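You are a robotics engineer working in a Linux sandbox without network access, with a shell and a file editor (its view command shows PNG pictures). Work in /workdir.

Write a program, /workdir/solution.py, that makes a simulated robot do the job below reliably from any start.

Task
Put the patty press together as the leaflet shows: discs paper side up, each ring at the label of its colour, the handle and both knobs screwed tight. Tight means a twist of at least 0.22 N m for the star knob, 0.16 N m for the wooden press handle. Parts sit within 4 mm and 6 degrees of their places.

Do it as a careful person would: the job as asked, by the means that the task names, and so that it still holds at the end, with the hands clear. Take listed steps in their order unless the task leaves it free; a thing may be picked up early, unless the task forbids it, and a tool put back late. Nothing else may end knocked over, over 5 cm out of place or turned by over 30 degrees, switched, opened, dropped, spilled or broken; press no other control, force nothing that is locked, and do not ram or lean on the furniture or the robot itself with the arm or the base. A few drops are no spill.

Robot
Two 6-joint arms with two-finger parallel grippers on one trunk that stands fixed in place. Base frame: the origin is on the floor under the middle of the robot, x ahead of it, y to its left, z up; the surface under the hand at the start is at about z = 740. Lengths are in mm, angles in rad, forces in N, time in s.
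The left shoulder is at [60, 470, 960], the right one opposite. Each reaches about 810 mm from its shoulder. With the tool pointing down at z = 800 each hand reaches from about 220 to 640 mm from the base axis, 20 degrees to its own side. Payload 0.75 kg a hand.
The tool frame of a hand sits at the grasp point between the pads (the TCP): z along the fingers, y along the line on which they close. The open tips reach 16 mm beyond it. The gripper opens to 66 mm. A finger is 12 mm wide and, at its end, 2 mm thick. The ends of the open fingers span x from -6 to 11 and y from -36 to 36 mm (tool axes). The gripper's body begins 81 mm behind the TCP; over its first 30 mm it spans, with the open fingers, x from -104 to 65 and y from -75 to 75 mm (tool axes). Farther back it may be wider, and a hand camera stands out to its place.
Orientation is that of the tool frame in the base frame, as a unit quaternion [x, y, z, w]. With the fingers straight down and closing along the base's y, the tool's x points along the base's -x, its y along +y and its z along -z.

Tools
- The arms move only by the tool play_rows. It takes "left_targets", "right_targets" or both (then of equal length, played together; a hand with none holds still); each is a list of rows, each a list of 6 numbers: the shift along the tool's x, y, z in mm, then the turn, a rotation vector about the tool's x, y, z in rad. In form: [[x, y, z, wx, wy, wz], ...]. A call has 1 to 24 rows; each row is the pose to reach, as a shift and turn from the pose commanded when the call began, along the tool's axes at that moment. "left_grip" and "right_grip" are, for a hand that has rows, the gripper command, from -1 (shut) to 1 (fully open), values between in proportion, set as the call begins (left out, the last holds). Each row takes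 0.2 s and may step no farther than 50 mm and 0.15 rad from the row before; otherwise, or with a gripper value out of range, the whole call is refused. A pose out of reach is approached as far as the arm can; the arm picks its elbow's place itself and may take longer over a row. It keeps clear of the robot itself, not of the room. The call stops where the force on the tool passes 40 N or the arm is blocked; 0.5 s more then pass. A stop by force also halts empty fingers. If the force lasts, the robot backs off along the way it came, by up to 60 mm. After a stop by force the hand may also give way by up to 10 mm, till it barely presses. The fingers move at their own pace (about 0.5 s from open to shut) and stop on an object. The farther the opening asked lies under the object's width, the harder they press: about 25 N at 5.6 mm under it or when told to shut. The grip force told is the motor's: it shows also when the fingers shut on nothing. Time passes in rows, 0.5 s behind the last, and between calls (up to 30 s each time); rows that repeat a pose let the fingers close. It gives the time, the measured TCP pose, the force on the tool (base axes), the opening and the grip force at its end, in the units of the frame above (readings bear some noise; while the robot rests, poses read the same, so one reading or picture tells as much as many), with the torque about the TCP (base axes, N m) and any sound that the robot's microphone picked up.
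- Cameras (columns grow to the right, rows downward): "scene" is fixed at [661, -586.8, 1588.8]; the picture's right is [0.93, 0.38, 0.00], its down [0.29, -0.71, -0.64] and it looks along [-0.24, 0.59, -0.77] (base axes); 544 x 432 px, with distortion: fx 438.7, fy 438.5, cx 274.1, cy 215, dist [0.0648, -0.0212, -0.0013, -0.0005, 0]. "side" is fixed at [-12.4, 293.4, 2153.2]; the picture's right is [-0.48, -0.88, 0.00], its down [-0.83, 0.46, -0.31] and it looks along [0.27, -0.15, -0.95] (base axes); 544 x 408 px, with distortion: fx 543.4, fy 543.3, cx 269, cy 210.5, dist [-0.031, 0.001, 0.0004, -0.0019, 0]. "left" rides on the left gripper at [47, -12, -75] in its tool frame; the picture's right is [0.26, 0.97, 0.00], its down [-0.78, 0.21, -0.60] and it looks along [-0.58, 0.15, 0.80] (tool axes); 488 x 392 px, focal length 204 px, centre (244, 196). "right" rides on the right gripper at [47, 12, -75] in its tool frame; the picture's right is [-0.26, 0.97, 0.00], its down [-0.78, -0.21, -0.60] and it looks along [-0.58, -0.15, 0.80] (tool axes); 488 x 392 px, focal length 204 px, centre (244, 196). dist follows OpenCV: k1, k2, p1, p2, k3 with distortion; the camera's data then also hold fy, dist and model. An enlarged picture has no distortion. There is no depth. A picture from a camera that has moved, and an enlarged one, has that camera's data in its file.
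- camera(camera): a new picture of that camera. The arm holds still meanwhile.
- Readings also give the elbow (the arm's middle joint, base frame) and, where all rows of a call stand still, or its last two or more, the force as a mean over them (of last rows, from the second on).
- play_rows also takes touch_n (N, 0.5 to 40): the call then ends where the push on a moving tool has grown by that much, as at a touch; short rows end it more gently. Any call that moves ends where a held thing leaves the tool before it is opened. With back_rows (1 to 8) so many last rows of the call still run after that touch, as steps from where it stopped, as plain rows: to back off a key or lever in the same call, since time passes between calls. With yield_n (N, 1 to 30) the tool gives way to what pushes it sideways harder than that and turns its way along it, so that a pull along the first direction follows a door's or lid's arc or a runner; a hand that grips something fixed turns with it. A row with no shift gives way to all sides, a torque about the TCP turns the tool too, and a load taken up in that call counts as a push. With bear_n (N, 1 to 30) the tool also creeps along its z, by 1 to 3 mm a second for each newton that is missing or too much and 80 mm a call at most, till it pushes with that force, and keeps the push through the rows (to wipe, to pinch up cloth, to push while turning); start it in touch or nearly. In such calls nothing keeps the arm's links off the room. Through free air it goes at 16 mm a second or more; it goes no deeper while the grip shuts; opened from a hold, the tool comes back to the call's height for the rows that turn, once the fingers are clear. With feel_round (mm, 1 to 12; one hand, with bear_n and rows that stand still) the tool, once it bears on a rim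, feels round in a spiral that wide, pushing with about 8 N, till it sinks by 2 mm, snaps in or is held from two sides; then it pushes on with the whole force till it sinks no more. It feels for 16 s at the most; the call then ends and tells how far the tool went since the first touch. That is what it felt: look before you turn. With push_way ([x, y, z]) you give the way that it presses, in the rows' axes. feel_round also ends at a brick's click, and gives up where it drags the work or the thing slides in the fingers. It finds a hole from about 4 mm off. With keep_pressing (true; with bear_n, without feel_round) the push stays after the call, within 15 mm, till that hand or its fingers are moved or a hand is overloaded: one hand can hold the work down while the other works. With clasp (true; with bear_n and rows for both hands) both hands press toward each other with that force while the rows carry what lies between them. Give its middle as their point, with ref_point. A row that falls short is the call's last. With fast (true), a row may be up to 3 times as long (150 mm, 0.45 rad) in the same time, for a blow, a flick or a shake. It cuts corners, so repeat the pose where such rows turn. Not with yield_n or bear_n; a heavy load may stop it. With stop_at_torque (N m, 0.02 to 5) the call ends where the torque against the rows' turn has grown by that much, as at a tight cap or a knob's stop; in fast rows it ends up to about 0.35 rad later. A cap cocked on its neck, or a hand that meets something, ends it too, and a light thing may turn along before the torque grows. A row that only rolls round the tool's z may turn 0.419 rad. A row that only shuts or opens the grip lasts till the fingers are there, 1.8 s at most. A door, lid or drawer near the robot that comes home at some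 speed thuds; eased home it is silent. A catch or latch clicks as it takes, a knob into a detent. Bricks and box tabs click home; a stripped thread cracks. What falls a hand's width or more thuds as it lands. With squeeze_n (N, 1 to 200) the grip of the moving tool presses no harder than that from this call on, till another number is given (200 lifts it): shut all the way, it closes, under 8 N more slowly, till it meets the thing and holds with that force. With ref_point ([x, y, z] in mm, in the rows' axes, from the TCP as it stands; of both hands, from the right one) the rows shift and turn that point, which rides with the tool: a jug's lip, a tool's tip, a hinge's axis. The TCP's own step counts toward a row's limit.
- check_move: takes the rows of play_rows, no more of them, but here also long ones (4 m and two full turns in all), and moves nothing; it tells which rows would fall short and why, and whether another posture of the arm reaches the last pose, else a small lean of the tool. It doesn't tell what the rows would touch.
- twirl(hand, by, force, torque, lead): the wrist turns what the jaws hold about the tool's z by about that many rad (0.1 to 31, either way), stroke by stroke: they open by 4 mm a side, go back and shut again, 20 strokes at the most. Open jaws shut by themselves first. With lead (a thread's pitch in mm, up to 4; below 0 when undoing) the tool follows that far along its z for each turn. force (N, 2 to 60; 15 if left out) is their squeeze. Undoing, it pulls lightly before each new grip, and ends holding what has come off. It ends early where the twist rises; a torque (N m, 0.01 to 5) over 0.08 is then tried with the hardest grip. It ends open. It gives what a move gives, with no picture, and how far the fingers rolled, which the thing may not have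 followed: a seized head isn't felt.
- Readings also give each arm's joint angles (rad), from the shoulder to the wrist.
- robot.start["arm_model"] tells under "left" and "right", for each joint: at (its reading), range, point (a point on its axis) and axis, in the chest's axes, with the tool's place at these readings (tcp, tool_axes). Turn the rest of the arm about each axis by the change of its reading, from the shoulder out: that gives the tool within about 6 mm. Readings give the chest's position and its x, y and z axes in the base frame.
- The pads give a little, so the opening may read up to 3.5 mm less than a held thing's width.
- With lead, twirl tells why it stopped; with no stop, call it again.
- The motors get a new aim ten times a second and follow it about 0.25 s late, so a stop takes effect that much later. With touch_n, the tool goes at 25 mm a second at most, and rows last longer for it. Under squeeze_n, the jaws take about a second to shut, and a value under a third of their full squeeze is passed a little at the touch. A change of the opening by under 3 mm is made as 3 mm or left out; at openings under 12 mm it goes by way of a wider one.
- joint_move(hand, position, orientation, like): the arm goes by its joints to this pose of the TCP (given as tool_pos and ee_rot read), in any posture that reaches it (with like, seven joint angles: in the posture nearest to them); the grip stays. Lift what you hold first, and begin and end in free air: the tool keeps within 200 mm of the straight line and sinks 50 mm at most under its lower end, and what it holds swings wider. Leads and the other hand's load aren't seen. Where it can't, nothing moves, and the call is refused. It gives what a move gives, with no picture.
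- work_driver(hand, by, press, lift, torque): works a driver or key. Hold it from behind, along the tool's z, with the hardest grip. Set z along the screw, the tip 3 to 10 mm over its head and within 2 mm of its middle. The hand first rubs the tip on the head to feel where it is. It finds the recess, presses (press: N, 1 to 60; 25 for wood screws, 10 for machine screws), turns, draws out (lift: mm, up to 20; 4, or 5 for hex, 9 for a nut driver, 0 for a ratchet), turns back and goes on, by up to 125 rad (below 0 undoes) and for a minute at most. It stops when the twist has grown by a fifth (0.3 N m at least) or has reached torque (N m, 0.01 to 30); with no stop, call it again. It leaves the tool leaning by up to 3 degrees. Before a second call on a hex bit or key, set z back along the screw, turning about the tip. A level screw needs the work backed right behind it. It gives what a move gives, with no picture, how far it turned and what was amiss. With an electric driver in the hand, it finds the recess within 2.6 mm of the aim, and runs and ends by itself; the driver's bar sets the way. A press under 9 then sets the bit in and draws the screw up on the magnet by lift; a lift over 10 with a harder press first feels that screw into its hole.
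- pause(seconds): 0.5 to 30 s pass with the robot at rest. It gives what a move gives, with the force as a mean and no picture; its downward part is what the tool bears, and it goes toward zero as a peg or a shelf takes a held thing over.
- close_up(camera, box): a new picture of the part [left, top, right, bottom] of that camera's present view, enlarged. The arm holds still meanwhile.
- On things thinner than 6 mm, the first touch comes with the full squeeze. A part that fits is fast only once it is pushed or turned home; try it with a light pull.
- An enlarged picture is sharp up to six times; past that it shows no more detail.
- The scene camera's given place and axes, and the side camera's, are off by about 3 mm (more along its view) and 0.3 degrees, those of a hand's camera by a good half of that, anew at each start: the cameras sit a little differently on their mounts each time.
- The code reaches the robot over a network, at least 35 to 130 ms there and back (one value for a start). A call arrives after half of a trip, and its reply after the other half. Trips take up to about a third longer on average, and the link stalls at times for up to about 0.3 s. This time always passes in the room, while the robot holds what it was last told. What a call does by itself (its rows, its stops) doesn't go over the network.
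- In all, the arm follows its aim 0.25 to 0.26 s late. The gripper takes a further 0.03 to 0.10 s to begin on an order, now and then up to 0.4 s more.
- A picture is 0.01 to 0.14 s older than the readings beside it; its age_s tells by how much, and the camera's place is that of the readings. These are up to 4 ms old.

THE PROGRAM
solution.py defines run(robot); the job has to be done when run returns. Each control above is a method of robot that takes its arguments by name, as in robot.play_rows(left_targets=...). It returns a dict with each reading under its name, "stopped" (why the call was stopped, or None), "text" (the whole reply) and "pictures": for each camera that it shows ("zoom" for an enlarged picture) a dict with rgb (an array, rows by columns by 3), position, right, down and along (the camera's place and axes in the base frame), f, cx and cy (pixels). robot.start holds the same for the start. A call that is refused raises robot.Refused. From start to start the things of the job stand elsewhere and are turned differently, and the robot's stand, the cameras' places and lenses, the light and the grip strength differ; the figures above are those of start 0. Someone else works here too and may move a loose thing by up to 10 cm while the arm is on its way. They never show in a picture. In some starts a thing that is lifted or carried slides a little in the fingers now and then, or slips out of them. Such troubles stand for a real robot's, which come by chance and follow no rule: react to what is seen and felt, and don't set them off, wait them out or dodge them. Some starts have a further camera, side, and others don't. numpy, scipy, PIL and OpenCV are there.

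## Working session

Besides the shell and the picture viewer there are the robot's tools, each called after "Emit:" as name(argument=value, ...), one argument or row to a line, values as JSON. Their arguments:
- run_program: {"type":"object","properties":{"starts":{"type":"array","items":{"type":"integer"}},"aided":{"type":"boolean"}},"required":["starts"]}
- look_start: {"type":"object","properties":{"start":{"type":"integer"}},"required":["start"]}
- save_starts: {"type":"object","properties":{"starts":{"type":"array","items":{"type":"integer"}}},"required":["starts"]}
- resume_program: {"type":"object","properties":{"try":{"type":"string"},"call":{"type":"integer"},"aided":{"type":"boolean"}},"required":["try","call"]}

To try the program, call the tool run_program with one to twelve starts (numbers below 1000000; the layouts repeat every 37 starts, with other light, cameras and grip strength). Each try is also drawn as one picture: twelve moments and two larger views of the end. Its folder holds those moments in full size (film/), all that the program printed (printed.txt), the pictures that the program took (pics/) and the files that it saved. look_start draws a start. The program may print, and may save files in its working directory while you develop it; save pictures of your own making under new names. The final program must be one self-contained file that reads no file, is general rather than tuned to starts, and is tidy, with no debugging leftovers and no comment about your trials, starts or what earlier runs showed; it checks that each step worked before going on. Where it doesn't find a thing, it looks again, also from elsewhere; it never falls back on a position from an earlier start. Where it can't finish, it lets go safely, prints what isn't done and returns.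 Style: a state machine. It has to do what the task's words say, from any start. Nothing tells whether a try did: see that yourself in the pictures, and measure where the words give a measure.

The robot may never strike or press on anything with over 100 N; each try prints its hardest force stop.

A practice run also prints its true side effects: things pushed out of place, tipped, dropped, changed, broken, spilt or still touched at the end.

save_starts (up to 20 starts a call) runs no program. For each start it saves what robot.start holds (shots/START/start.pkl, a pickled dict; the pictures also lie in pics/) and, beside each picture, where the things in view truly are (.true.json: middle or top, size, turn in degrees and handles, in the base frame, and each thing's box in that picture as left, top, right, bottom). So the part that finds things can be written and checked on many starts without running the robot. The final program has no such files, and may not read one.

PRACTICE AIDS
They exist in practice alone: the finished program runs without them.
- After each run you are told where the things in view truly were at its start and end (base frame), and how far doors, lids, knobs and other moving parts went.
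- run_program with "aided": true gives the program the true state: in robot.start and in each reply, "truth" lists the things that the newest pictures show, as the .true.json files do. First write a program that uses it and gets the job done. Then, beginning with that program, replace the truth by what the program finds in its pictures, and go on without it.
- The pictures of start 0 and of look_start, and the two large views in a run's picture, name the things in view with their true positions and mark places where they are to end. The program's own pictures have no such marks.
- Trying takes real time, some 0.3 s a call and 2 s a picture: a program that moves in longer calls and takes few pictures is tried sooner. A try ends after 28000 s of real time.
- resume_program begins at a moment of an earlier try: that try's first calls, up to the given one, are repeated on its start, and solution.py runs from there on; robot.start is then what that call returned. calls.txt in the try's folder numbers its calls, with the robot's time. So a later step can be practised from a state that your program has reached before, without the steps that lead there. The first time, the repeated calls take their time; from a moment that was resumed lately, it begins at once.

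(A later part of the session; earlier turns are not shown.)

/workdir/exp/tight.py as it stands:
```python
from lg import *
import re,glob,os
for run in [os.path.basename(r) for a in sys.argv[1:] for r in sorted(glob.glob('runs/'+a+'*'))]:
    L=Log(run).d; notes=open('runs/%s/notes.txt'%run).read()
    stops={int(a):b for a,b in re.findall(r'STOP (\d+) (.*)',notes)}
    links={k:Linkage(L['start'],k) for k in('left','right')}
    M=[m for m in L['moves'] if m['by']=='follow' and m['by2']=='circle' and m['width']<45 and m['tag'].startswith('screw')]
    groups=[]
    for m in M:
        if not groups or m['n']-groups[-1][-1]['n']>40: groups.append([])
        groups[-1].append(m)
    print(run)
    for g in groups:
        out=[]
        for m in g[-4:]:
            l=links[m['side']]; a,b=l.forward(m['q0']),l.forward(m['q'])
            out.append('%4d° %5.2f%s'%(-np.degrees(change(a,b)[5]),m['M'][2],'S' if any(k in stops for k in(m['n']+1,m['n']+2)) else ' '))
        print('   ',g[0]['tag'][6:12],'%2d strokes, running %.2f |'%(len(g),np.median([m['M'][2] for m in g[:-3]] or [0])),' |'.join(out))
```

Emit:
run_program(
  starts=[36,73,110,148,149,150,152,153,154,156,158,161],
  aided=false,
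)

```text
start 36: the program ran to its end; ended at 2453 s after 2099 calls; force stops 0; side effects: none; picture: runs/035_start36/film.png
truly, at the start (base frame, mm): patty press base middle [473.0, -29.0, 797.0], turned -80.0 degrees; lifter disc middle [343.0, 224.0, 744.0], turned -12.0 degrees; red mould ring middle [410.0, 413.0, 753.0], turned -10.0 degrees; press follower middle [673.0, 386.0, 758.0], turned -35.0 degrees; lifter disc middle [328.0, 327.0, 744.0], turned -125.0 degrees; yellow mould ring middle [462.0, 214.0, 753.0], turned -63.0 degrees; press follower middle [537.0, 299.0, 758.0], turned -81.0 degrees; lifter disc middle [307.0, 412.0, 744.0], turned 110.0 degrees; green mould ring middle [428.0, 322.0, 753.0], turned -98.0 degrees; press follower middle [518.0, 430.0, 758.0], turned 132.0 degrees; press bar middle [363.0, -20.0, 752.0], turned -91.0 degrees; stop sleeve middle [587.0, -229.0, 763.0], turned 169.0 degrees; press spring middle [392.0, -346.0, 755.0], turned -170.0 degrees; stop sleeve middle [276.0, -292.0, 763.0], turned -115.0 degrees; press spring middle [354.0, -286.0, 755.0], turned -149.0 degrees; star knob middle [334.0, -213.0, 752.0], turned 99.0 degrees
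truly, at the end (base frame, mm): patty press base middle [471.0, -27.0, 797.0], turned -79.0 degrees; lifter disc middle [463.0, 51.0, 758.0], turned -87.0 degrees; red mould ring middle [463.0, 51.0, 767.0], turned 170.0 degrees; press follower middle [493.0, -101.0, 781.0], turned -5.0 degrees; lifter disc middle [478.0, -25.0, 758.0], turned 117.0 degrees; yellow mould ring middle [478.0, -25.0, 767.0], turned -32.0 degrees; press follower middle [479.0, -25.0, 781.0], turned -4.0 degrees; lifter disc middle [493.0, -102.0, 758.0], turned 82.0 degrees; green mould ring middle [493.0, -102.0, 767.0], turned -128.0 degrees; press follower middle [463.0, 52.0, 781.0], turned -62.0 degrees; press bar middle [479.0, -26.0, 812.0], turned -79.0 degrees; stop sleeve middle [505.0, -160.0, 777.0], turned 170.0 degrees; press spring middle [504.0, -161.0, 827.0], turned -121.0 degrees; stop sleeve middle [452.0, 109.0, 777.0], turned -23.0 degrees; press spring middle [452.0, 108.0, 827.0], turned -88.0 degrees; star knob middle [452.0, 109.0, 854.0], turned 119.0 degrees
The press is put together.
calls 2099 cpu 147 done 17

start 73: the program ran to its end; ended at 2436 s after 2111 calls; force stops 0; side effects: none; picture: runs/035_start73/film.png
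truly, at the start (base frame, mm): patty press base middle [473.0, -29.0, 797.0], turned -80.0 degrees; lifter disc middle [343.0, 224.0, 744.0], turned -12.0 degrees; red mould ring middle [410.0, 413.0, 753.0], turned -11.0 degrees; press follower middle [673.0, 386.0, 758.0], turned -35.0 degrees; lifter disc middle [328.0, 326.0, 744.0], turned -125.0 degrees; yellow mould ring middle [462.0, 214.0, 753.0], turned -63.0 degrees; press follower middle [537.0, 299.0, 758.0], turned -81.0 degrees; lifter disc middle [307.0, 412.0, 744.0], turned 110.0 degrees; green mould ring middle [429.0, 322.0, 753.0], turned -98.0 degrees; press follower middle [518.0, 430.0, 758.0], turned 132.0 degrees; press bar middle [363.0, -20.0, 752.0], turned -91.0 degrees; stop sleeve middle [587.0, -229.0, 763.0], turned 169.0 degrees; press spring middle [392.0, -346.0, 755.0], turned -170.0 degrees; stop sleeve middle [276.0, -292.0, 763.0], turned -115.0 degrees; press spring middle [353.0, -286.0, 755.0], turned -149.0 degrees; star knob middle [334.0, -213.0, 752.0], turned 99.0 degrees
truly, at the end (base frame, mm): patty press base middle [471.0, -28.0, 797.0], turned -79.0 degrees; lifter disc middle [464.0, 50.0, 758.0], turned -87.0 degrees; red mould ring middle [465.0, 50.0, 767.0], turned 169.0 degrees; press follower middle [493.0, -102.0, 781.0], turned -4.0 degrees; lifter disc middle [478.0, -26.0, 758.0], turned 116.0 degrees; yellow mould ring middle [478.0, -26.0, 767.0], turned -33.0 degrees; press follower middle [478.0, -26.0, 781.0], turned 10.0 degrees; lifter disc middle [493.0, -104.0, 758.0], turned 83.0 degrees; green mould ring middle [493.0, -103.0, 767.0], turned 157.0 degrees; press follower middle [465.0, 50.0, 781.0], turned -63.0 degrees; press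 bar middle [478.0, -27.0, 812.0], turned -79.0 degrees; stop sleeve middle [505.0, -161.0, 777.0], turned -175.0 degrees; press spring middle [504.0, -161.0, 827.0], turned -77.0 degrees; stop sleeve middle [453.0, 108.0, 777.0], turned -23.0 degrees; press spring middle [453.0, 108.0, 827.0], turned -28.0 degrees; star knob middle [453.0, 108.0, 854.0], turned 137.0 degrees
The press is put together.
calls 2111 cpu 149 done 17

start 110: the program ran to its end; ended at 2531 s after 2074 calls; force stops 0; side effects: none; picture: runs/035_start110/film.png
truly, at the start (base frame, mm): patty press base middle [473.0, -29.0, 797.0], turned -80.0 degrees; lifter disc middle [343.0, 224.0, 744.0], turned -12.0 degrees; red mould ring middle [410.0, 413.0, 753.0], turned -11.0 degrees; press follower middle [673.0, 386.0, 758.0], turned -35.0 degrees; lifter disc middle [328.0, 326.0, 744.0], turned -125.0 degrees; yellow mould ring middle [462.0, 214.0, 753.0], turned -63.0 degrees; press follower middle [537.0, 299.0, 758.0], turned -81.0 degrees; lifter disc middle [307.0, 412.0, 744.0], turned 110.0 degrees; green mould ring middle [429.0, 322.0, 753.0], turned -98.0 degrees; press follower middle [518.0, 430.0, 758.0], turned 132.0 degrees; press bar middle [363.0, -20.0, 752.0], turned -91.0 degrees; stop sleeve middle [587.0, -229.0, 763.0], turned 169.0 degrees; press spring middle [392.0, -346.0, 755.0], turned -170.0 degrees; stop sleeve middle [276.0, -292.0, 763.0], turned -115.0 degrees; press spring middle [353.0, -286.0, 755.0], turned -149.0 degrees; star knob middle [334.0, -213.0, 752.0], turned 99.0 degrees
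truly, at the end (base frame, mm): patty press base middle [472.0, -28.0, 797.0], turned -79.0 degrees; lifter disc middle [465.0, 49.0, 758.0], turned -87.0 degrees; red mould ring middle [465.0, 50.0, 767.0], turned 94.0 degrees; press follower middle [495.0, -101.0, 781.0], turned -5.0 degrees; lifter disc middle [494.0, -103.0, 758.0], turned -138.0 degrees; yellow mould ring middle [479.0, -26.0, 767.0], turned -48.0 degrees; press follower middle [478.0, -25.0, 781.0], turned -19.0 degrees; lifter disc middle [479.0, -26.0, 758.0], turned -175.0 degrees; green mould ring middle [495.0, -102.0, 767.0], turned 158.0 degrees; press follower middle [466.0, 50.0, 781.0], turned -31.0 degrees; press bar middle [479.0, -26.0, 812.0], turned -79.0 degrees; stop sleeve middle [505.0, -161.0, 777.0], turned -176.0 degrees; press spring middle [504.0, -161.0, 827.0], turned -106.0 degrees; stop sleeve middle [454.0, 108.0, 777.0], turned -26.0 degrees; press spring middle [455.0, 109.0, 827.0], turned -133.0 degrees; star knob middle [454.0, 108.0, 854.0], turned 133.0 degrees
The press is put together.
calls 2074 cpu 153 done 17

start 148: the program ran to its end; ended at 2314 s after 1995 calls; force stops 0; side effects: none; picture: runs/035_start148/film.png
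truly, at the start (base frame, mm): patty press base middle [478.0, -7.0, 797.0], turned -85.0 degrees; lifter disc middle [325.0, 203.0, 744.0], turned -91.0 degrees; red mould ring middle [529.0, 443.0, 753.0], turned 150.0 degrees; press follower middle [515.0, 260.0, 758.0], turned 180.0 degrees; lifter disc middle [315.0, 286.0, 744.0], turned 29.0 degrees; yellow mould ring middle [403.0, 228.0, 753.0], turned 83.0 degrees; press follower middle [648.0, 298.0, 758.0], turned -125.0 degrees; lifter disc middle [338.0, 406.0, 744.0], turned 63.0 degrees; green mould ring middle [529.0, 334.0, 753.0], turned -94.0 degrees; press follower middle [628.0, 393.0, 758.0], turned 13.0 degrees; press bar middle [329.0, 1.0, 752.0], turned -89.0 degrees; stop sleeve middle [382.0, -221.0, 763.0], turned -53.0 degrees; press spring middle [507.0, -224.0, 755.0], turned 157.0 degrees; stop sleeve middle [382.0, -112.0, 763.0], turned 24.0 degrees; press spring middle [274.0, -159.0, 755.0], turned 51.0 degrees; star knob middle [317.0, -226.0, 752.0], turned -45.0 degrees
truly, at the end (base frame, mm): patty press base middle [478.0, -7.0, 797.0], turned -85.0 degrees; lifter disc middle [492.0, -83.0, 758.0], turned 149.0 degrees; red mould ring middle [478.0, 70.0, 767.0], turned -134.0 degrees; press follower middle [478.0, 69.0, 781.0], turned -46.0 degrees; lifter disc middle [485.0, -6.0, 758.0], turned -61.0 degrees; yellow mould ring middle [485.0, -7.0, 767.0], turned 156.0 degrees; press follower middle [492.0, -82.0, 781.0], turned -91.0 degrees; lifter disc middle [478.0, 71.0, 758.0], turned -71.0 degrees; green mould ring middle [492.0, -82.0, 767.0], turned -49.0 degrees; press follower middle [486.0, -7.0, 781.0], turned -77.0 degrees; press bar middle [485.0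, -7.0, 812.0], turned -85.0 degrees; stop sleeve middle [498.0, -142.0, 777.0], turned -21.0 degrees; press spring middle [498.0, -142.0, 827.0], turned 140.0 degrees; stop sleeve middle [473.0, 130.0, 777.0], turned 11.0 degrees; press spring middle [473.0, 130.0, 827.0], turned 70.0 degrees; star knob middle [473.0, 130.0, 854.0], turned 32.0 degrees
The press is put together.
calls 1995 cpu 128 done 17

start 149: the program ran to its end; ended at 2162 s after 1844 calls; force stops 0; side effects: none; picture: runs/035_start149/film.png
truly, at the start (base frame, mm): patty press base middle [433.0, -48.0, 797.0], turned -89.0 degrees; lifter disc middle [304.0, 190.0, 744.0], turned -111.0 degrees; red mould ring middle [603.0, 312.0, 753.0], turned -167.0 degrees; press follower middle [635.0, 198.0, 758.0], turned 54.0 degrees; lifter disc middle [295.0, 278.0, 744.0], turned -64.0 degrees; yellow mould ring middle [428.0, 179.0, 753.0], turned -92.0 degrees; press follower middle [471.0, 264.0, 758.0], turned -177.0 degrees; lifter disc middle [314.0, 358.0, 744.0], turned -96.0 degrees; green mould ring middle [390.0, 297.0, 753.0], turned -85.0 degrees; press follower middle [504.0, 186.0, 758.0], turned 179.0 degrees; press bar middle [290.0, -50.0, 752.0], turned -90.0 degrees; stop sleeve middle [399.0, -288.0, 763.0], turned -157.0 degrees; press spring middle [661.0, -404.0, 755.0], turned -9.0 degrees; stop sleeve middle [457.0, -285.0, 763.0], turned -16.0 degrees; press spring middle [344.0, -95.0, 755.0], turned -146.0 degrees; star knob middle [321.0, -296.0, 752.0], turned -75.0 degrees
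truly, at the end (base frame, mm): patty press base middle [430.0, -47.0, 797.0], turned -88.0 degrees; lifter disc middle [434.0, 32.0, 758.0], turned 159.0 degrees; red mould ring middle [433.0, 32.0, 767.0], turned 117.0 degrees; press follower middle [440.0, -123.0, 781.0], turned 86.0 degrees; lifter disc middle [438.0, -46.0, 758.0], turned 27.0 degrees; yellow mould ring middle [438.0, -46.0, 767.0], turned -61.0 degrees; press follower middle [433.0, 32.0, 781.0], turned 19.0 degrees; lifter disc middle [441.0, -124.0, 758.0], turned -24.0 degrees; green mould ring middle [440.0, -123.0, 767.0], turned -115.0 degrees; press follower middle [439.0, -47.0, 781.0], turned -76.0 degrees; press bar middle [438.0, -47.0, 812.0], turned -88.0 degrees; stop sleeve middle [433.0, 91.0, 777.0], turned -68.0 degrees; press spring middle [444.0, -183.0, 827.0], turned 170.0 degrees; stop sleeve middle [444.0, -183.0, 777.0], turned 0.0 degrees; press spring middle [433.0, 90.0, 827.0], turned 167.0 degrees; star knob middle [432.0, 90.0, 854.0], turned -44.0 degrees
grasp (red ring): the red ring isn't seen where it should be
The press is put together.
calls 1844 cpu 127 done 17

start 150: the program ran to its end; ended at 2675 s after 2384 calls; force stops 0; side effects: none; picture: runs/035_start150/film.png
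truly, at the start (base frame, mm): patty press base middle [509.0, -43.0, 797.0], turned -94.0 degrees; lifter disc middle [269.0, 218.0, 744.0], turned -54.0 degrees; red mould ring middle [446.0, 358.0, 753.0], turned -102.0 degrees; press follower middle [581.0, 201.0, 758.0], turned 179.0 degrees; lifter disc middle [369.0, 211.0, 744.0], turned -86.0 degrees; yellow mould ring middle [445.0, 175.0, 753.0], turned -90.0 degrees; press follower middle [681.0, 214.0, 758.0], turned -85.0 degrees; lifter disc middle [346.0, 339.0, 744.0], turned -106.0 degrees; green mould ring middle [462.0, 254.0, 753.0], turned -83.0 degrees; press follower middle [541.0, 319.0, 758.0], turned -80.0 degrees; press bar middle [331.0, 2.0, 752.0], turned -90.0 degrees; stop sleeve middle [341.0, -203.0, 763.0], turned -101.0 degrees; press spring middle [447.0, -451.0, 755.0], turned -82.0 degrees; stop sleeve middle [419.0, -276.0, 763.0], turned -175.0 degrees; press spring middle [469.0, -254.0, 755.0], turned -177.0 degrees; star knob middle [409.0, -206.0, 752.0], turned -99.0 degrees
truly, at the end (base frame, mm): patty press base middle [508.0, -44.0, 797.0], turned -94.0 degrees; lifter disc middle [521.0, 33.0, 758.0], turned -174.0 degrees; red mould ring middle [522.0, 33.0, 767.0], turned 78.0 degrees; press follower middle [515.0, -44.0, 781.0], turned -167.0 degrees; lifter disc middle [516.0, -44.0, 758.0], turned -161.0 degrees; yellow mould ring middle [515.0, -44.0, 767.0], turned 180.0 degrees; press follower middle [510.0, -123.0, 781.0], turned -148.0 degrees; lifter disc middle [509.0, -122.0, 758.0], turned 177.0 degrees; green mould ring middle [510.0, -123.0, 767.0], turned 109.0 degrees; press follower middle [522.0, 33.0, 781.0], turned 42.0 degrees;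 press bar middle [515.0, -45.0, 812.0], turned -94.0 degrees; stop sleeve middle [527.0, 93.0, 777.0], turned -114.0 degrees; press spring middle [526.0, 91.0, 827.0], turned 9.0 degrees; stop sleeve middle [506.0, -181.0, 777.0], turned -142.0 degrees; press spring middle [506.0, -181.0, 827.0], turned 105.0 degrees; star knob middle [505.0, -181.0, 854.0], turned -75.0 degrees
The press is put together.
calls 2384 cpu 159 done 17

start 152: the program ran to its end; ended at 2988 s after 2665 calls; force stops 0; side effects: none; picture: runs/035_start152/film.png
truly, at the start (base frame, mm): patty press base middle [514.0, -9.0, 797.0], turned -85.0 degrees; lifter disc middle [345.0, 210.0, 744.0], turned -81.0 degrees; red mould ring middle [557.0, 322.0, 753.0], turned -71.0 degrees; press follower middle [648.0, 311.0, 758.0], turned 35.0 degrees; lifter disc middle [322.0, 299.0, 744.0], turned 23.0 degrees; yellow mould ring middle [534.0, 230.0, 753.0], turned -79.0 degrees; press follower middle [438.0, 208.0, 758.0], turned 93.0 degrees; lifter disc middle [301.0, 406.0, 744.0], turned 166.0 degrees; green mould ring middle [433.0, 351.0, 753.0], turned -74.0 degrees; press follower middle [589.0, 415.0, 758.0], turned -105.0 degrees; press bar middle [395.0, 2.0, 752.0], turned -100.0 degrees; stop sleeve middle [539.0, -240.0, 763.0], turned 95.0 degrees; press spring middle [586.0, -270.0, 755.0], turned 31.0 degrees; stop sleeve middle [363.0, -280.0, 763.0], turned 8.0 degrees; press spring middle [633.0, -251.0, 755.0], turned -153.0 degrees; star knob middle [306.0, -222.0, 752.0], turned -34.0 degrees
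truly, at the end (base frame, mm): patty press base middle [513.0, -9.0, 797.0], turned -85.0 degrees; lifter disc middle [521.0, -8.0, 758.0], turned -115.0 degrees; red mould ring middle [514.0, 71.0, 767.0], turned 48.0 degrees; press follower middle [528.0, -85.0, 781.0], turned 139.0 degrees; lifter disc middle [528.0, -86.0, 758.0], turned -37.0 degrees; yellow mould ring middle [521.0, -7.0, 767.0], turned -52.0 degrees; press follower middle [514.0, 71.0, 781.0], turned -103.0 degrees; lifter disc middle [515.0, 70.0, 758.0], turned -20.0 degrees; green mould ring middle [528.0, -86.0, 767.0], turned 156.0 degrees; press follower middle [521.0, -7.0, 781.0], turned 166.0 degrees; press bar middle [521.0, -9.0, 812.0], turned -85.0 degrees; stop sleeve middle [533.0, -144.0, 777.0], turned 127.0 degrees; press spring middle [510.0, 128.0, 827.0], turned 121.0 degrees; stop sleeve middle [511.0, 129.0, 777.0], turned 42.0 degrees; press spring middle [533.0, -144.0, 827.0], turned -171.0 degrees; star knob middle [532.0, -145.0, 854.0], turned 42.0 degrees
grasp (disc at the yellow label): the disc isn't seen where it should be
The press is put together.
calls 2665 cpu 199 done 17

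start 153: the program ran to its end; ended at 2589 s after 2286 calls; force stops 0; side effects: none; picture: runs/035_start153/film.png
truly, at the start (base frame, mm): patty press base middle [524.0, 9.0, 797.0], turned -89.0 degrees; lifter disc middle [373.0, 234.0, 744.0], turned 114.0 degrees; red mould ring middle [485.0, 463.0, 753.0], turned 47.0 degrees; press follower middle [335.0, 140.0, 758.0], turned -179.0 degrees; lifter disc middle [404.0, 314.0, 744.0], turned 7.0 degrees; yellow mould ring middle [497.0, 222.0, 753.0], turned -99.0 degrees; press follower middle [584.0, 259.0, 758.0], turned -108.0 degrees; lifter disc middle [337.0, 405.0, 744.0], turned -17.0 degrees; green mould ring middle [548.0, 355.0, 753.0], turned -75.0 degrees; press follower middle [637.0, 402.0, 758.0], turned 11.0 degrees; press bar middle [401.0, 8.0, 752.0], turned -91.0 degrees; stop sleeve middle [592.0, -206.0, 763.0], turned -91.0 degrees; press spring middle [494.0, -215.0, 755.0], turned 156.0 degrees; stop sleeve middle [543.0, -205.0, 763.0], turned 107.0 degrees; press spring middle [460.0, -271.0, 755.0], turned 16.0 degrees; star knob middle [351.0, -288.0, 752.0], turned -148.0 degrees
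truly, at the end (base frame, mm): patty press base middle [522.0, 12.0, 797.0], turned -88.0 degrees; lifter disc middle [529.0, 12.0, 758.0], turned -34.0 degrees; red mould ring middle [527.0, 90.0, 767.0], turned -57.0 degrees; press follower middle [527.0, 91.0, 781.0], turned 77.0 degrees; lifter disc middle [533.0, -65.0, 758.0], turned -127.0 degrees; yellow mould ring middle [530.0, 13.0, 767.0], turned -38.0 degrees; press follower middle [530.0, 13.0, 781.0], turned -92.0 degrees; lifter disc middle [526.0, 90.0, 758.0], turned -167.0 degrees; green mould ring middle [533.0, -66.0, 767.0], turned -59.0 degrees; press follower middle [534.0, -66.0, 781.0], turned -107.0 degrees; press bar middle [530.0, 13.0, 812.0], turned -88.0 degrees; stop sleeve middle [535.0, -125.0, 777.0], turned -90.0 degrees; press spring middle [536.0, -125.0, 827.0], turned -173.0 degrees; stop sleeve middle [524.0, 149.0, 777.0], turned 122.0 degrees; press spring middle [524.0, 148.0, 827.0], turned 78.0 degrees; star knob middle [524.0, 149.0, 854.0], turned -104.0 degrees
set_down (handle): the spot for the handle isn't free
The press is put together.
calls 2286 cpu 151 done 17

start 154: the program ran to its end; ended at 1172 s after 1034 calls; force stops 0; side effects: none; picture: runs/035_start154/film.png
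truly, at the start (base frame, mm): patty press base middle [505.0, -80.0, 797.0], turned -86.0 degrees; lifter disc middle [452.0, 145.0, 744.0], turned 170.0 degrees; red mould ring middle [495.0, 355.0, 753.0], turned -72.0 degrees; press follower middle [751.0, 232.0, 758.0], turned 134.0 degrees; lifter disc middle [416.0, 251.0, 744.0], turned 63.0 degrees; yellow mould ring middle [574.0, 153.0, 753.0], turned -101.0 degrees; press follower middle [655.0, 202.0, 758.0], turned 167.0 degrees; lifter disc middle [401.0, 403.0, 744.0], turned 126.0 degrees; green mould ring middle [517.0, 260.0, 753.0], turned -81.0 degrees; press follower middle [650.0, 350.0, 758.0], turned -112.0 degrees; press bar middle [405.0, -66.0, 752.0], turned -89.0 degrees; stop sleeve middle [599.0, -86.0, 763.0], turned 132.0 degrees; press spring middle [606.0, -413.0, 755.0], turned -132.0 degrees; stop sleeve middle [431.0, -341.0, 763.0], turned -121.0 degrees; press spring middle [596.0, -366.0, 755.0], turned 31.0 degrees; star knob middle [351.0, -288.0, 752.0], turned 9.0 degrees
truly, at the end (base frame, mm): patty press base middle [505.0, -80.0, 797.0], turned -86.0 degrees; lifter disc middle [518.0, -157.0, 758.0], turned 110.0 degrees; red mould ring middle [508.0, -1.0, 767.0], turned -117.0 degrees; press follower middle [751.0, 232.0, 758.0], turned 134.0 degrees; lifter disc middle [508.0, -1.0, 758.0], turned 19.0 degrees; yellow mould ring middle [512.0, -80.0, 767.0], turned -25.0 degrees; press follower middle [512.0, -79.0, 781.0], turned -72.0 degrees; lifter disc middle [513.0, -79.0, 758.0], turned 171.0 degrees; green mould ring middle [518.0, -157.0, 767.0], turned -128.0 degrees; press follower middle [508.0, 0.0, 781.0], turned -157.0 degrees; press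 bar middle [405.0, -66.0, 752.0], turned -89.0 degrees; stop sleeve middle [599.0, -86.0, 763.0], turned 132.0 degrees; press spring middle [606.0, -413.0, 755.0], turned -132.0 degrees; stop sleeve middle [431.0, -341.0, 763.0], turned -121.0 degrees; press spring middle [596.0, -366.0, 755.0], turned 31.0 degrees; star knob middle [351.0, -288.0, 752.0], turned 9.0 degrees
Not done: follower at the green label, sleeve on the red side's post, sleeve on the green side's post, bar, handle, spring on the red side's post, spring on the green side's post, knob on the red side's post, knob on the green side's post
calls 1034 cpu 178 done 8

start 156: the program ran to its end; ended at 2487 s after 2010 calls; force stops 0; side effects: none; picture: runs/035_start156/film.png
truly, at the start (base frame, mm): patty press base middle [456.0, -97.0, 797.0], turned 80.0 degrees; lifter disc middle [403.0, 131.0, 744.0], turned -64.0 degrees; red mould ring middle [396.0, 308.0, 753.0], turned 138.0 degrees; press follower middle [689.0, 338.0, 758.0], turned 97.0 degrees; lifter disc middle [361.0, 213.0, 744.0], turned -90.0 degrees; yellow mould ring middle [488.0, 127.0, 753.0], turned -78.0 degrees; press follower middle [529.0, 237.0, 758.0], turned -96.0 degrees; lifter disc middle [289.0, 302.0, 744.0], turned 105.0 degrees; green mould ring middle [445.0, 215.0, 753.0], turned -90.0 degrees; press follower middle [639.0, 253.0, 758.0], turned -152.0 degrees; press bar middle [311.0, -74.0, 752.0], turned -95.0 degrees; stop sleeve middle [636.0, -357.0, 763.0], turned 137.0 degrees; press spring middle [399.0, -507.0, 755.0], turned 56.0 degrees; stop sleeve middle [476.0, -405.0, 763.0], turned 35.0 degrees; press spring middle [294.0, -288.0, 755.0], turned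 -116.0 degrees; star knob middle [364.0, -363.0, 752.0], turned 180.0 degrees
truly, at the end (base frame, mm): patty press base middle [456.0, -97.0, 797.0], turned 80.0 degrees; lifter disc middle [435.0, -171.0, 758.0], turned -169.0 degrees; red mould ring middle [436.0, -171.0, 767.0], turned 33.0 degrees; press follower middle [462.0, -19.0, 781.0], turned 68.0 degrees; lifter disc middle [448.0, -96.0, 758.0], turned -177.0 degrees; yellow mould ring middle [449.0, -96.0, 767.0], turned -60.0 degrees; press follower middle [436.0, -171.0, 781.0], turned 128.0 degrees; lifter disc middle [462.0, -18.0, 758.0], turned 0.0 degrees; green mould ring middle [462.0, -19.0, 767.0], turned -13.0 degrees; press follower middle [448.0, -97.0, 781.0], turned -152.0 degrees; press bar middle [448.0, -95.0, 812.0], turned -101.0 degrees; stop sleeve middle [472.0, 40.0, 777.0], turned -142.0 degrees; press spring middle [425.0, -230.0, 827.0], turned 161.0 degrees; stop sleeve middle [424.0, -230.0, 777.0], turned 111.0 degrees; press spring middle [473.0, 40.0, 827.0], turned 17.0 degrees; star knob middle [424.0, -230.0, 854.0], turned -136.0 degrees
The press is put together.
calls 2010 cpu 135 done 17

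start 158: the program ran to its end; ended at 2589 s after 2248 calls; force stops 0; side effects: none; picture: runs/035_start158/film.png
truly, at the start (base frame, mm): patty press base middle [498.0, -53.0, 797.0], turned -90.0 degrees; lifter disc middle [377.0, 167.0, 744.0], turned -66.0 degrees; red mould ring middle [641.0, 325.0, 753.0], turned -177.0 degrees; press follower middle [574.0, 177.0, 758.0], turned -9.0 degrees; lifter disc middle [403.0, 254.0, 744.0], turned -120.0 degrees; yellow mould ring middle [492.0, 184.0, 753.0], turned -75.0 degrees; press follower middle [567.0, 293.0, 758.0], turned 174.0 degrees; lifter disc middle [444.0, 352.0, 744.0], turned 100.0 degrees; green mould ring middle [495.0, 265.0, 753.0], turned -90.0 degrees; press follower middle [756.0, 272.0, 758.0], turned -99.0 degrees; press bar middle [396.0, -54.0, 752.0], turned -88.0 degrees; stop sleeve middle [598.0, 24.0, 763.0], turned 125.0 degrees; press spring middle [588.0, -242.0, 755.0], turned -146.0 degrees; stop sleeve middle [463.0, -267.0, 763.0], turned 59.0 degrees; press spring middle [604.0, -302.0, 755.0], turned -86.0 degrees; star knob middle [399.0, -268.0, 752.0], turned 67.0 degrees
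truly, at the end (base frame, mm): patty press base middle [497.0, -54.0, 797.0], turned -90.0 degrees; lifter disc middle [505.0, 25.0, 758.0], turned -96.0 degrees; red mould ring middle [505.0, 26.0, 767.0], turned -102.0 degrees; press follower middle [505.0, -54.0, 781.0], turned 21.0 degrees; lifter disc middle [505.0, -132.0, 758.0], turned 107.0 degrees; yellow mould ring middle [505.0, -54.0, 767.0], turned -48.0 degrees; press follower middle [505.0, 27.0, 781.0], turned -81.0 degrees; lifter disc middle [505.0, -53.0, 758.0], turned 158.0 degrees; green mould ring middle [505.0, -132.0, 767.0], turned 152.0 degrees; press follower middle [505.0, -132.0, 781.0], turned -112.0 degrees; press bar middle [505.0, -55.0, 812.0], turned -90.0 degrees; stop sleeve middle [506.0, 84.0, 777.0], turned 35.0 degrees; press spring middle [506.0, -190.0, 827.0], turned 171.0 degrees; stop sleeve middle [506.0, -190.0, 777.0], turned 105.0 degrees; press spring middle [506.0, 83.0, 827.0], turned 0.0 degrees; star knob middle [505.0, -191.0, 854.0], turned 45.0 degrees
The press is put together.
calls 2248 cpu 169 done 17

start 161: the program ran to its end; ended at 2112 s after 1771 calls; force stops 0; side effects: none; picture: runs/035_start161/film.png
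truly, at the start (base frame, mm): patty press base middle [430.0, -49.0, 797.0], turned 90.0 degrees; lifter disc middle [363.0, 177.0, 744.0], turned 83.0 degrees; red mould ring middle [532.0, 360.0, 753.0], turned 76.0 degrees; press follower middle [523.0, 264.0, 758.0], turned -97.0 degrees; lifter disc middle [300.0, 266.0, 744.0], turned -89.0 degrees; yellow mould ring middle [462.0, 165.0, 753.0], turned -106.0 degrees; press follower middle [599.0, 232.0, 758.0], turned -160.0 degrees; lifter disc middle [370.0, 259.0, 744.0], turned 172.0 degrees; green mould ring middle [445.0, 265.0, 753.0], turned -90.0 degrees; press follower middle [663.0, 336.0, 758.0], turned 77.0 degrees; press bar middle [304.0, -40.0, 752.0], turned -93.0 degrees; stop sleeve middle [366.0, -268.0, 763.0], turned 156.0 degrees; press spring middle [480.0, -431.0, 755.0], turned 3.0 degrees; stop sleeve middle [435.0, -265.0, 763.0], turned 162.0 degrees; press spring middle [540.0, -357.0, 755.0], turned 166.0 degrees; star knob middle [306.0, -269.0, 752.0], turned -91.0 degrees
truly, at the end (base frame, mm): patty press base middle [429.0, -49.0, 797.0], turned 90.0 degrees; lifter disc middle [421.0, -126.0, 758.0], turned -6.0 degrees; red mould ring middle [421.0, -127.0, 767.0], turned 106.0 degrees; press follower middle [421.0, -127.0, 781.0], turned -21.0 degrees; lifter disc middle [422.0, 29.0, 758.0], turned 166.0 degrees; yellow mould ring middle [422.0, -50.0, 767.0], turned -91.0 degrees; press follower middle [421.0, 30.0, 781.0], turned -69.0 degrees; lifter disc middle [422.0, -49.0, 758.0], turned 96.0 degrees; green mould ring middle [421.0, 30.0, 767.0], turned 1.0 degrees; press follower middle [422.0, -50.0, 781.0], turned 32.0 degrees; press bar middle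 [421.0, -49.0, 812.0], turned -90.0 degrees; stop sleeve middle [421.0, -185.0, 777.0], turned -159.0 degrees; press spring middle [422.0, -185.0, 827.0], turned 79.0 degrees; stop sleeve middle [422.0, 88.0, 777.0], turned 103.0 degrees; press spring middle [421.0, 89.0, 827.0], turned -91.0 degrees; star knob middle [422.0, 88.0, 854.0], turned -180.0 degrees
The press is put together.
calls 1771 cpu 111 done 17
```

```bash
cd /workdir; ./py exp/tight.py 035; grep -n "^\[\|plan \|TROUBLE\|found" runs/035_start154/notes.txt | tail -22 | cut -c1-200; grep found runs/035_start154/notes.txt; grep -n "GRIPPER_BODY\b" -A12 src/d_parts.py | head -70
```

```text
035_start110
    handle 15 strokes, running 0.18 |   65°  0.02  |  65°  0.04  |  60° -0.04S |  15° -0.03S
    knob o 16 strokes, running 0.06 |   64°  0.03  |  64°  0.16  |  13°  0.02S |   2° -0.03S
    knob o 13 strokes, running 0.06 |   64°  0.09  |  64°  0.09  |  40° -0.04S |   2° -0.02S
035_start148
    handle 18 strokes, running 0.17 |   64°  0.09  |  65°  0.09  |  62°  0.45  |  31°  0.00S
    knob o 16 strokes, running 0.07 |   64°  0.09  |  65°  0.09  |  37°  0.00S |   2°  0.02S
    knob o 17 strokes, running 0.06 |   64°  0.11  |  63°  0.34  |   5° -0.03S |   2° -0.01S
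035_start149
    handle 14 strokes, running 0.12 |   64°  0.07  |  63°  0.21  |   2° -0.06S |   4° -0.01S
    knob o 13 strokes, running 0.07 |   65°  0.10  |  64°  0.07  |  42° -0.05S |   3° -0.07S
    knob o 15 strokes, running 0.04 |   64°  0.08  |  64°  0.15  |  16° -0.02S |   4°  0.00S
035_start150
    handle 19 strokes, running 0.16 |   63°  0.09  |  63°  0.19  |  32°  0.01S |   7° -0.18S
    knob o 36 strokes, running 0.12 |   60° -0.01  |  60°  0.11  |  58°  0.44  |   2° -0.02S
    knob o 13 strokes, running 0.05 |   65°  0.06  |  64°  0.03  |  28°  0.02S |   2°  0.02S
035_start152
    handle 19 strokes, running 0.23 |   64°  0.19  |  64°  0.19  |  35° -0.10S |   6°  0.15S
    knob o 21 strokes, running 0.11 |   65°  0.07  |  65°  0.08  |  42° -0.07S |   2° -0.01S
    knob o 36 strokes, running 0.11 |   59°  0.11  |  60°  0.06  |  57°  0.44  |   6°  0.08S
035_start153
    handle 19 strokes, running 0.23 |   63°  0.65  |  64°  0.41  |  38° -0.23S |  18° -0.12S
    knob o 22 strokes, running 0.12 |   65°  0.04  |  65°  0.07  |  44°  0.13S |   3° -0.06S
    knob o 22 strokes, running 0.16 |   63°  0.13  |  63°  0.10  |  60°  0.25S |   2°  0.00S
035_start154
035_start156
    handle 13 strokes, running 0.07 |   64°  0.05  |  64°  0.10  |  32°  0.01S |   8° -0.05S
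    knob o 14 strokes, running 0.13 |  179°  0.17  |  64°  0.01  |  55° -0.03S |   2°  0.05S
    knob o 21 strokes, running 0.14 |   64°  0.01  |  63°  0.34  |  10°  0.01S |   4°  0.14S
035_start158
    handle 14 strokes, running 0.17 |  117°  0.14  |  64°  0.05  |  63°  0.28  |   8°  0.02S
    knob o 20 strokes, running 0.17 |  119°  0.23  |  65°  0.03  |  57°  0.03S |   6° -0.12S
    knob o 13 strokes, running 0.07 |   65°  0.00  |  65°  0.08  |  28°  0.03S |   2° -0.01S
035_start161
    handle 14 strokes, running 0.11 |   64°  0.03  |  64°  0.04  |  62°  0.00S |   1° -0.06S
    knob o 13 strokes, running 0.04 |   64°  0.13  |  64°  0.11  |  29° -0.01S |   3°  0.00S
    knob o 16 strokes, running 0.06 |   64°  0.07  |  65°  0.06  |  37° -0.02S |   2° -0.03S
035_start36
    handle 16 strokes, running 0.21 |  103°  0.25  |  64°  0.16  |  63°  0.44  |  63°  0.38 
    knob o 16 strokes, running 0.06 |   64°  0.09  |  64°  0.05  |  39° -0.02S |   2° -0.05S
    knob o 14 strokes, running 0.04 |   64°  0.04  |  63°  0.23  |   8° -0.02S |   2°  0.02S
035_start73
    handle 15 strokes, running 0.26 |   65°  0.02  |  65°  0.04  |  64°  0.36  |  62°  0.56 
    knob o 16 strokes, running 0.06 |   65°  0.05  |  64°  0.16  |  20°  0.03S |   2° -0.06S
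    knob o 15 strokes, running 0.11 |   65°  0.05  |  65°  0.06  |  62° -0.03S |   2° -0.06S
455:   plan follower left 56  7.6 2.5 [759.1 225.2 758. ] [382. 132. 740.]
456:[1003] approach follower at  t=1104 cpu=151 real=1190
458:[1007] choose follower at  t=1113 cpu=153 real=1197
459:   plan follower left 52  6.0 2.1 [759.2 236.  758. ] [482. 152. 740.]
460:[1007] approach follower at  t=1113 cpu=155 real=1199
462:[1011] choose follower at  t=1121 cpu=157 real=1206
463:   plan follower left 56  7.7 2.5 [759.3 225.  758. ] [382. 132. 740.]
464:[1011] approach follower at  t=1121 cpu=159 real=1209
466:[1015] choose follower at  t=1129 cpu=161 real=1216
467:   plan follower left 52  5.2 2.1 [758.6 236.5 758. ] [482. 152. 740.]
468:[1015] approach follower at  t=1129 cpu=164 real=1218
470:[1019] choose follower at  t=1137 cpu=165 real=1225
471:   plan follower left 56  7.5 2.5 [759.2 225.1 758. ] [382. 132. 740.]
472:[1019] approach follower at  t=1137 cpu=168 real=1228
474:[1023] choose follower at  t=1146 cpu=170 real=1235
475:   plan follower left 52  5.5 2.1 [758.7 236.  758. ] [482. 152. 740.]
476:[1023] approach follower at  t=1146 cpu=172 real=1238
478:[1027] choose follower at  t=1154 cpu=174 real=1245
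479:   plan follower left 56  7.8 2.5 [759.5 225.3 758. ] [382. 132. 740.]
480:[1027] approach follower at  t=1154 cpu=176 real=1247
482:[1031] choose follower at  t=1162 cpu=178 real=1254
483:[1031] finish follower at  t=1162 cpu=178 real=1254
   found [('bar', 406, -69), ('disc', 458, 140), ('sleeve', 431, -341), ('knob', 349, -290), ('handle', 508, -445), ('knob', 506, -300), ('sleeve', 602, -88), ('spring', 596, -368), ('yellow ring', 579, 144), ('follower', 655, 339), ('follower', 658, 194), ('disc', 421, 244), ('disc', 407, 394), ('red ring', 502, 345), ('green ring', 521, 253), ('follower', 755, 222)] missing ['spring']
147:GRIPPER_BODY = (Shape().box((-30, -77, -100), (30, 77, -72)).box((30, -34, -100), (67, 34, -71))
148-                .box((-111, -30, -152), (-30, 30, -94)).box((-38, -36, -240), (38, 36, -100)).skin(10.0))
149-WIDE_F, WIDE_SIZE = 204.1, np.array([488, 392])
150-BLANK = {"f": WIDE_F, "cx": WIDE_SIZE[0] / 2, "cy": WIDE_SIZE[1] / 2, "rgb": np.zeros((*WIDE_SIZE[::-1], 3), np.uint8)}
151-
152-
153-def camera_mount(side):
154-    sign = 1 if side == "left" else -1
155-    along = unit(np.array([-0.5763, 0.153 * sign, 0.8027]))
156-    right = unit(np.cross(along, UP) * np.sign(np.cross(along, UP)[1]))
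157-    return pose((47, -12 * sign, -75), np.stack([right, np.cross(along, right), along], 1))
158-
159-
```

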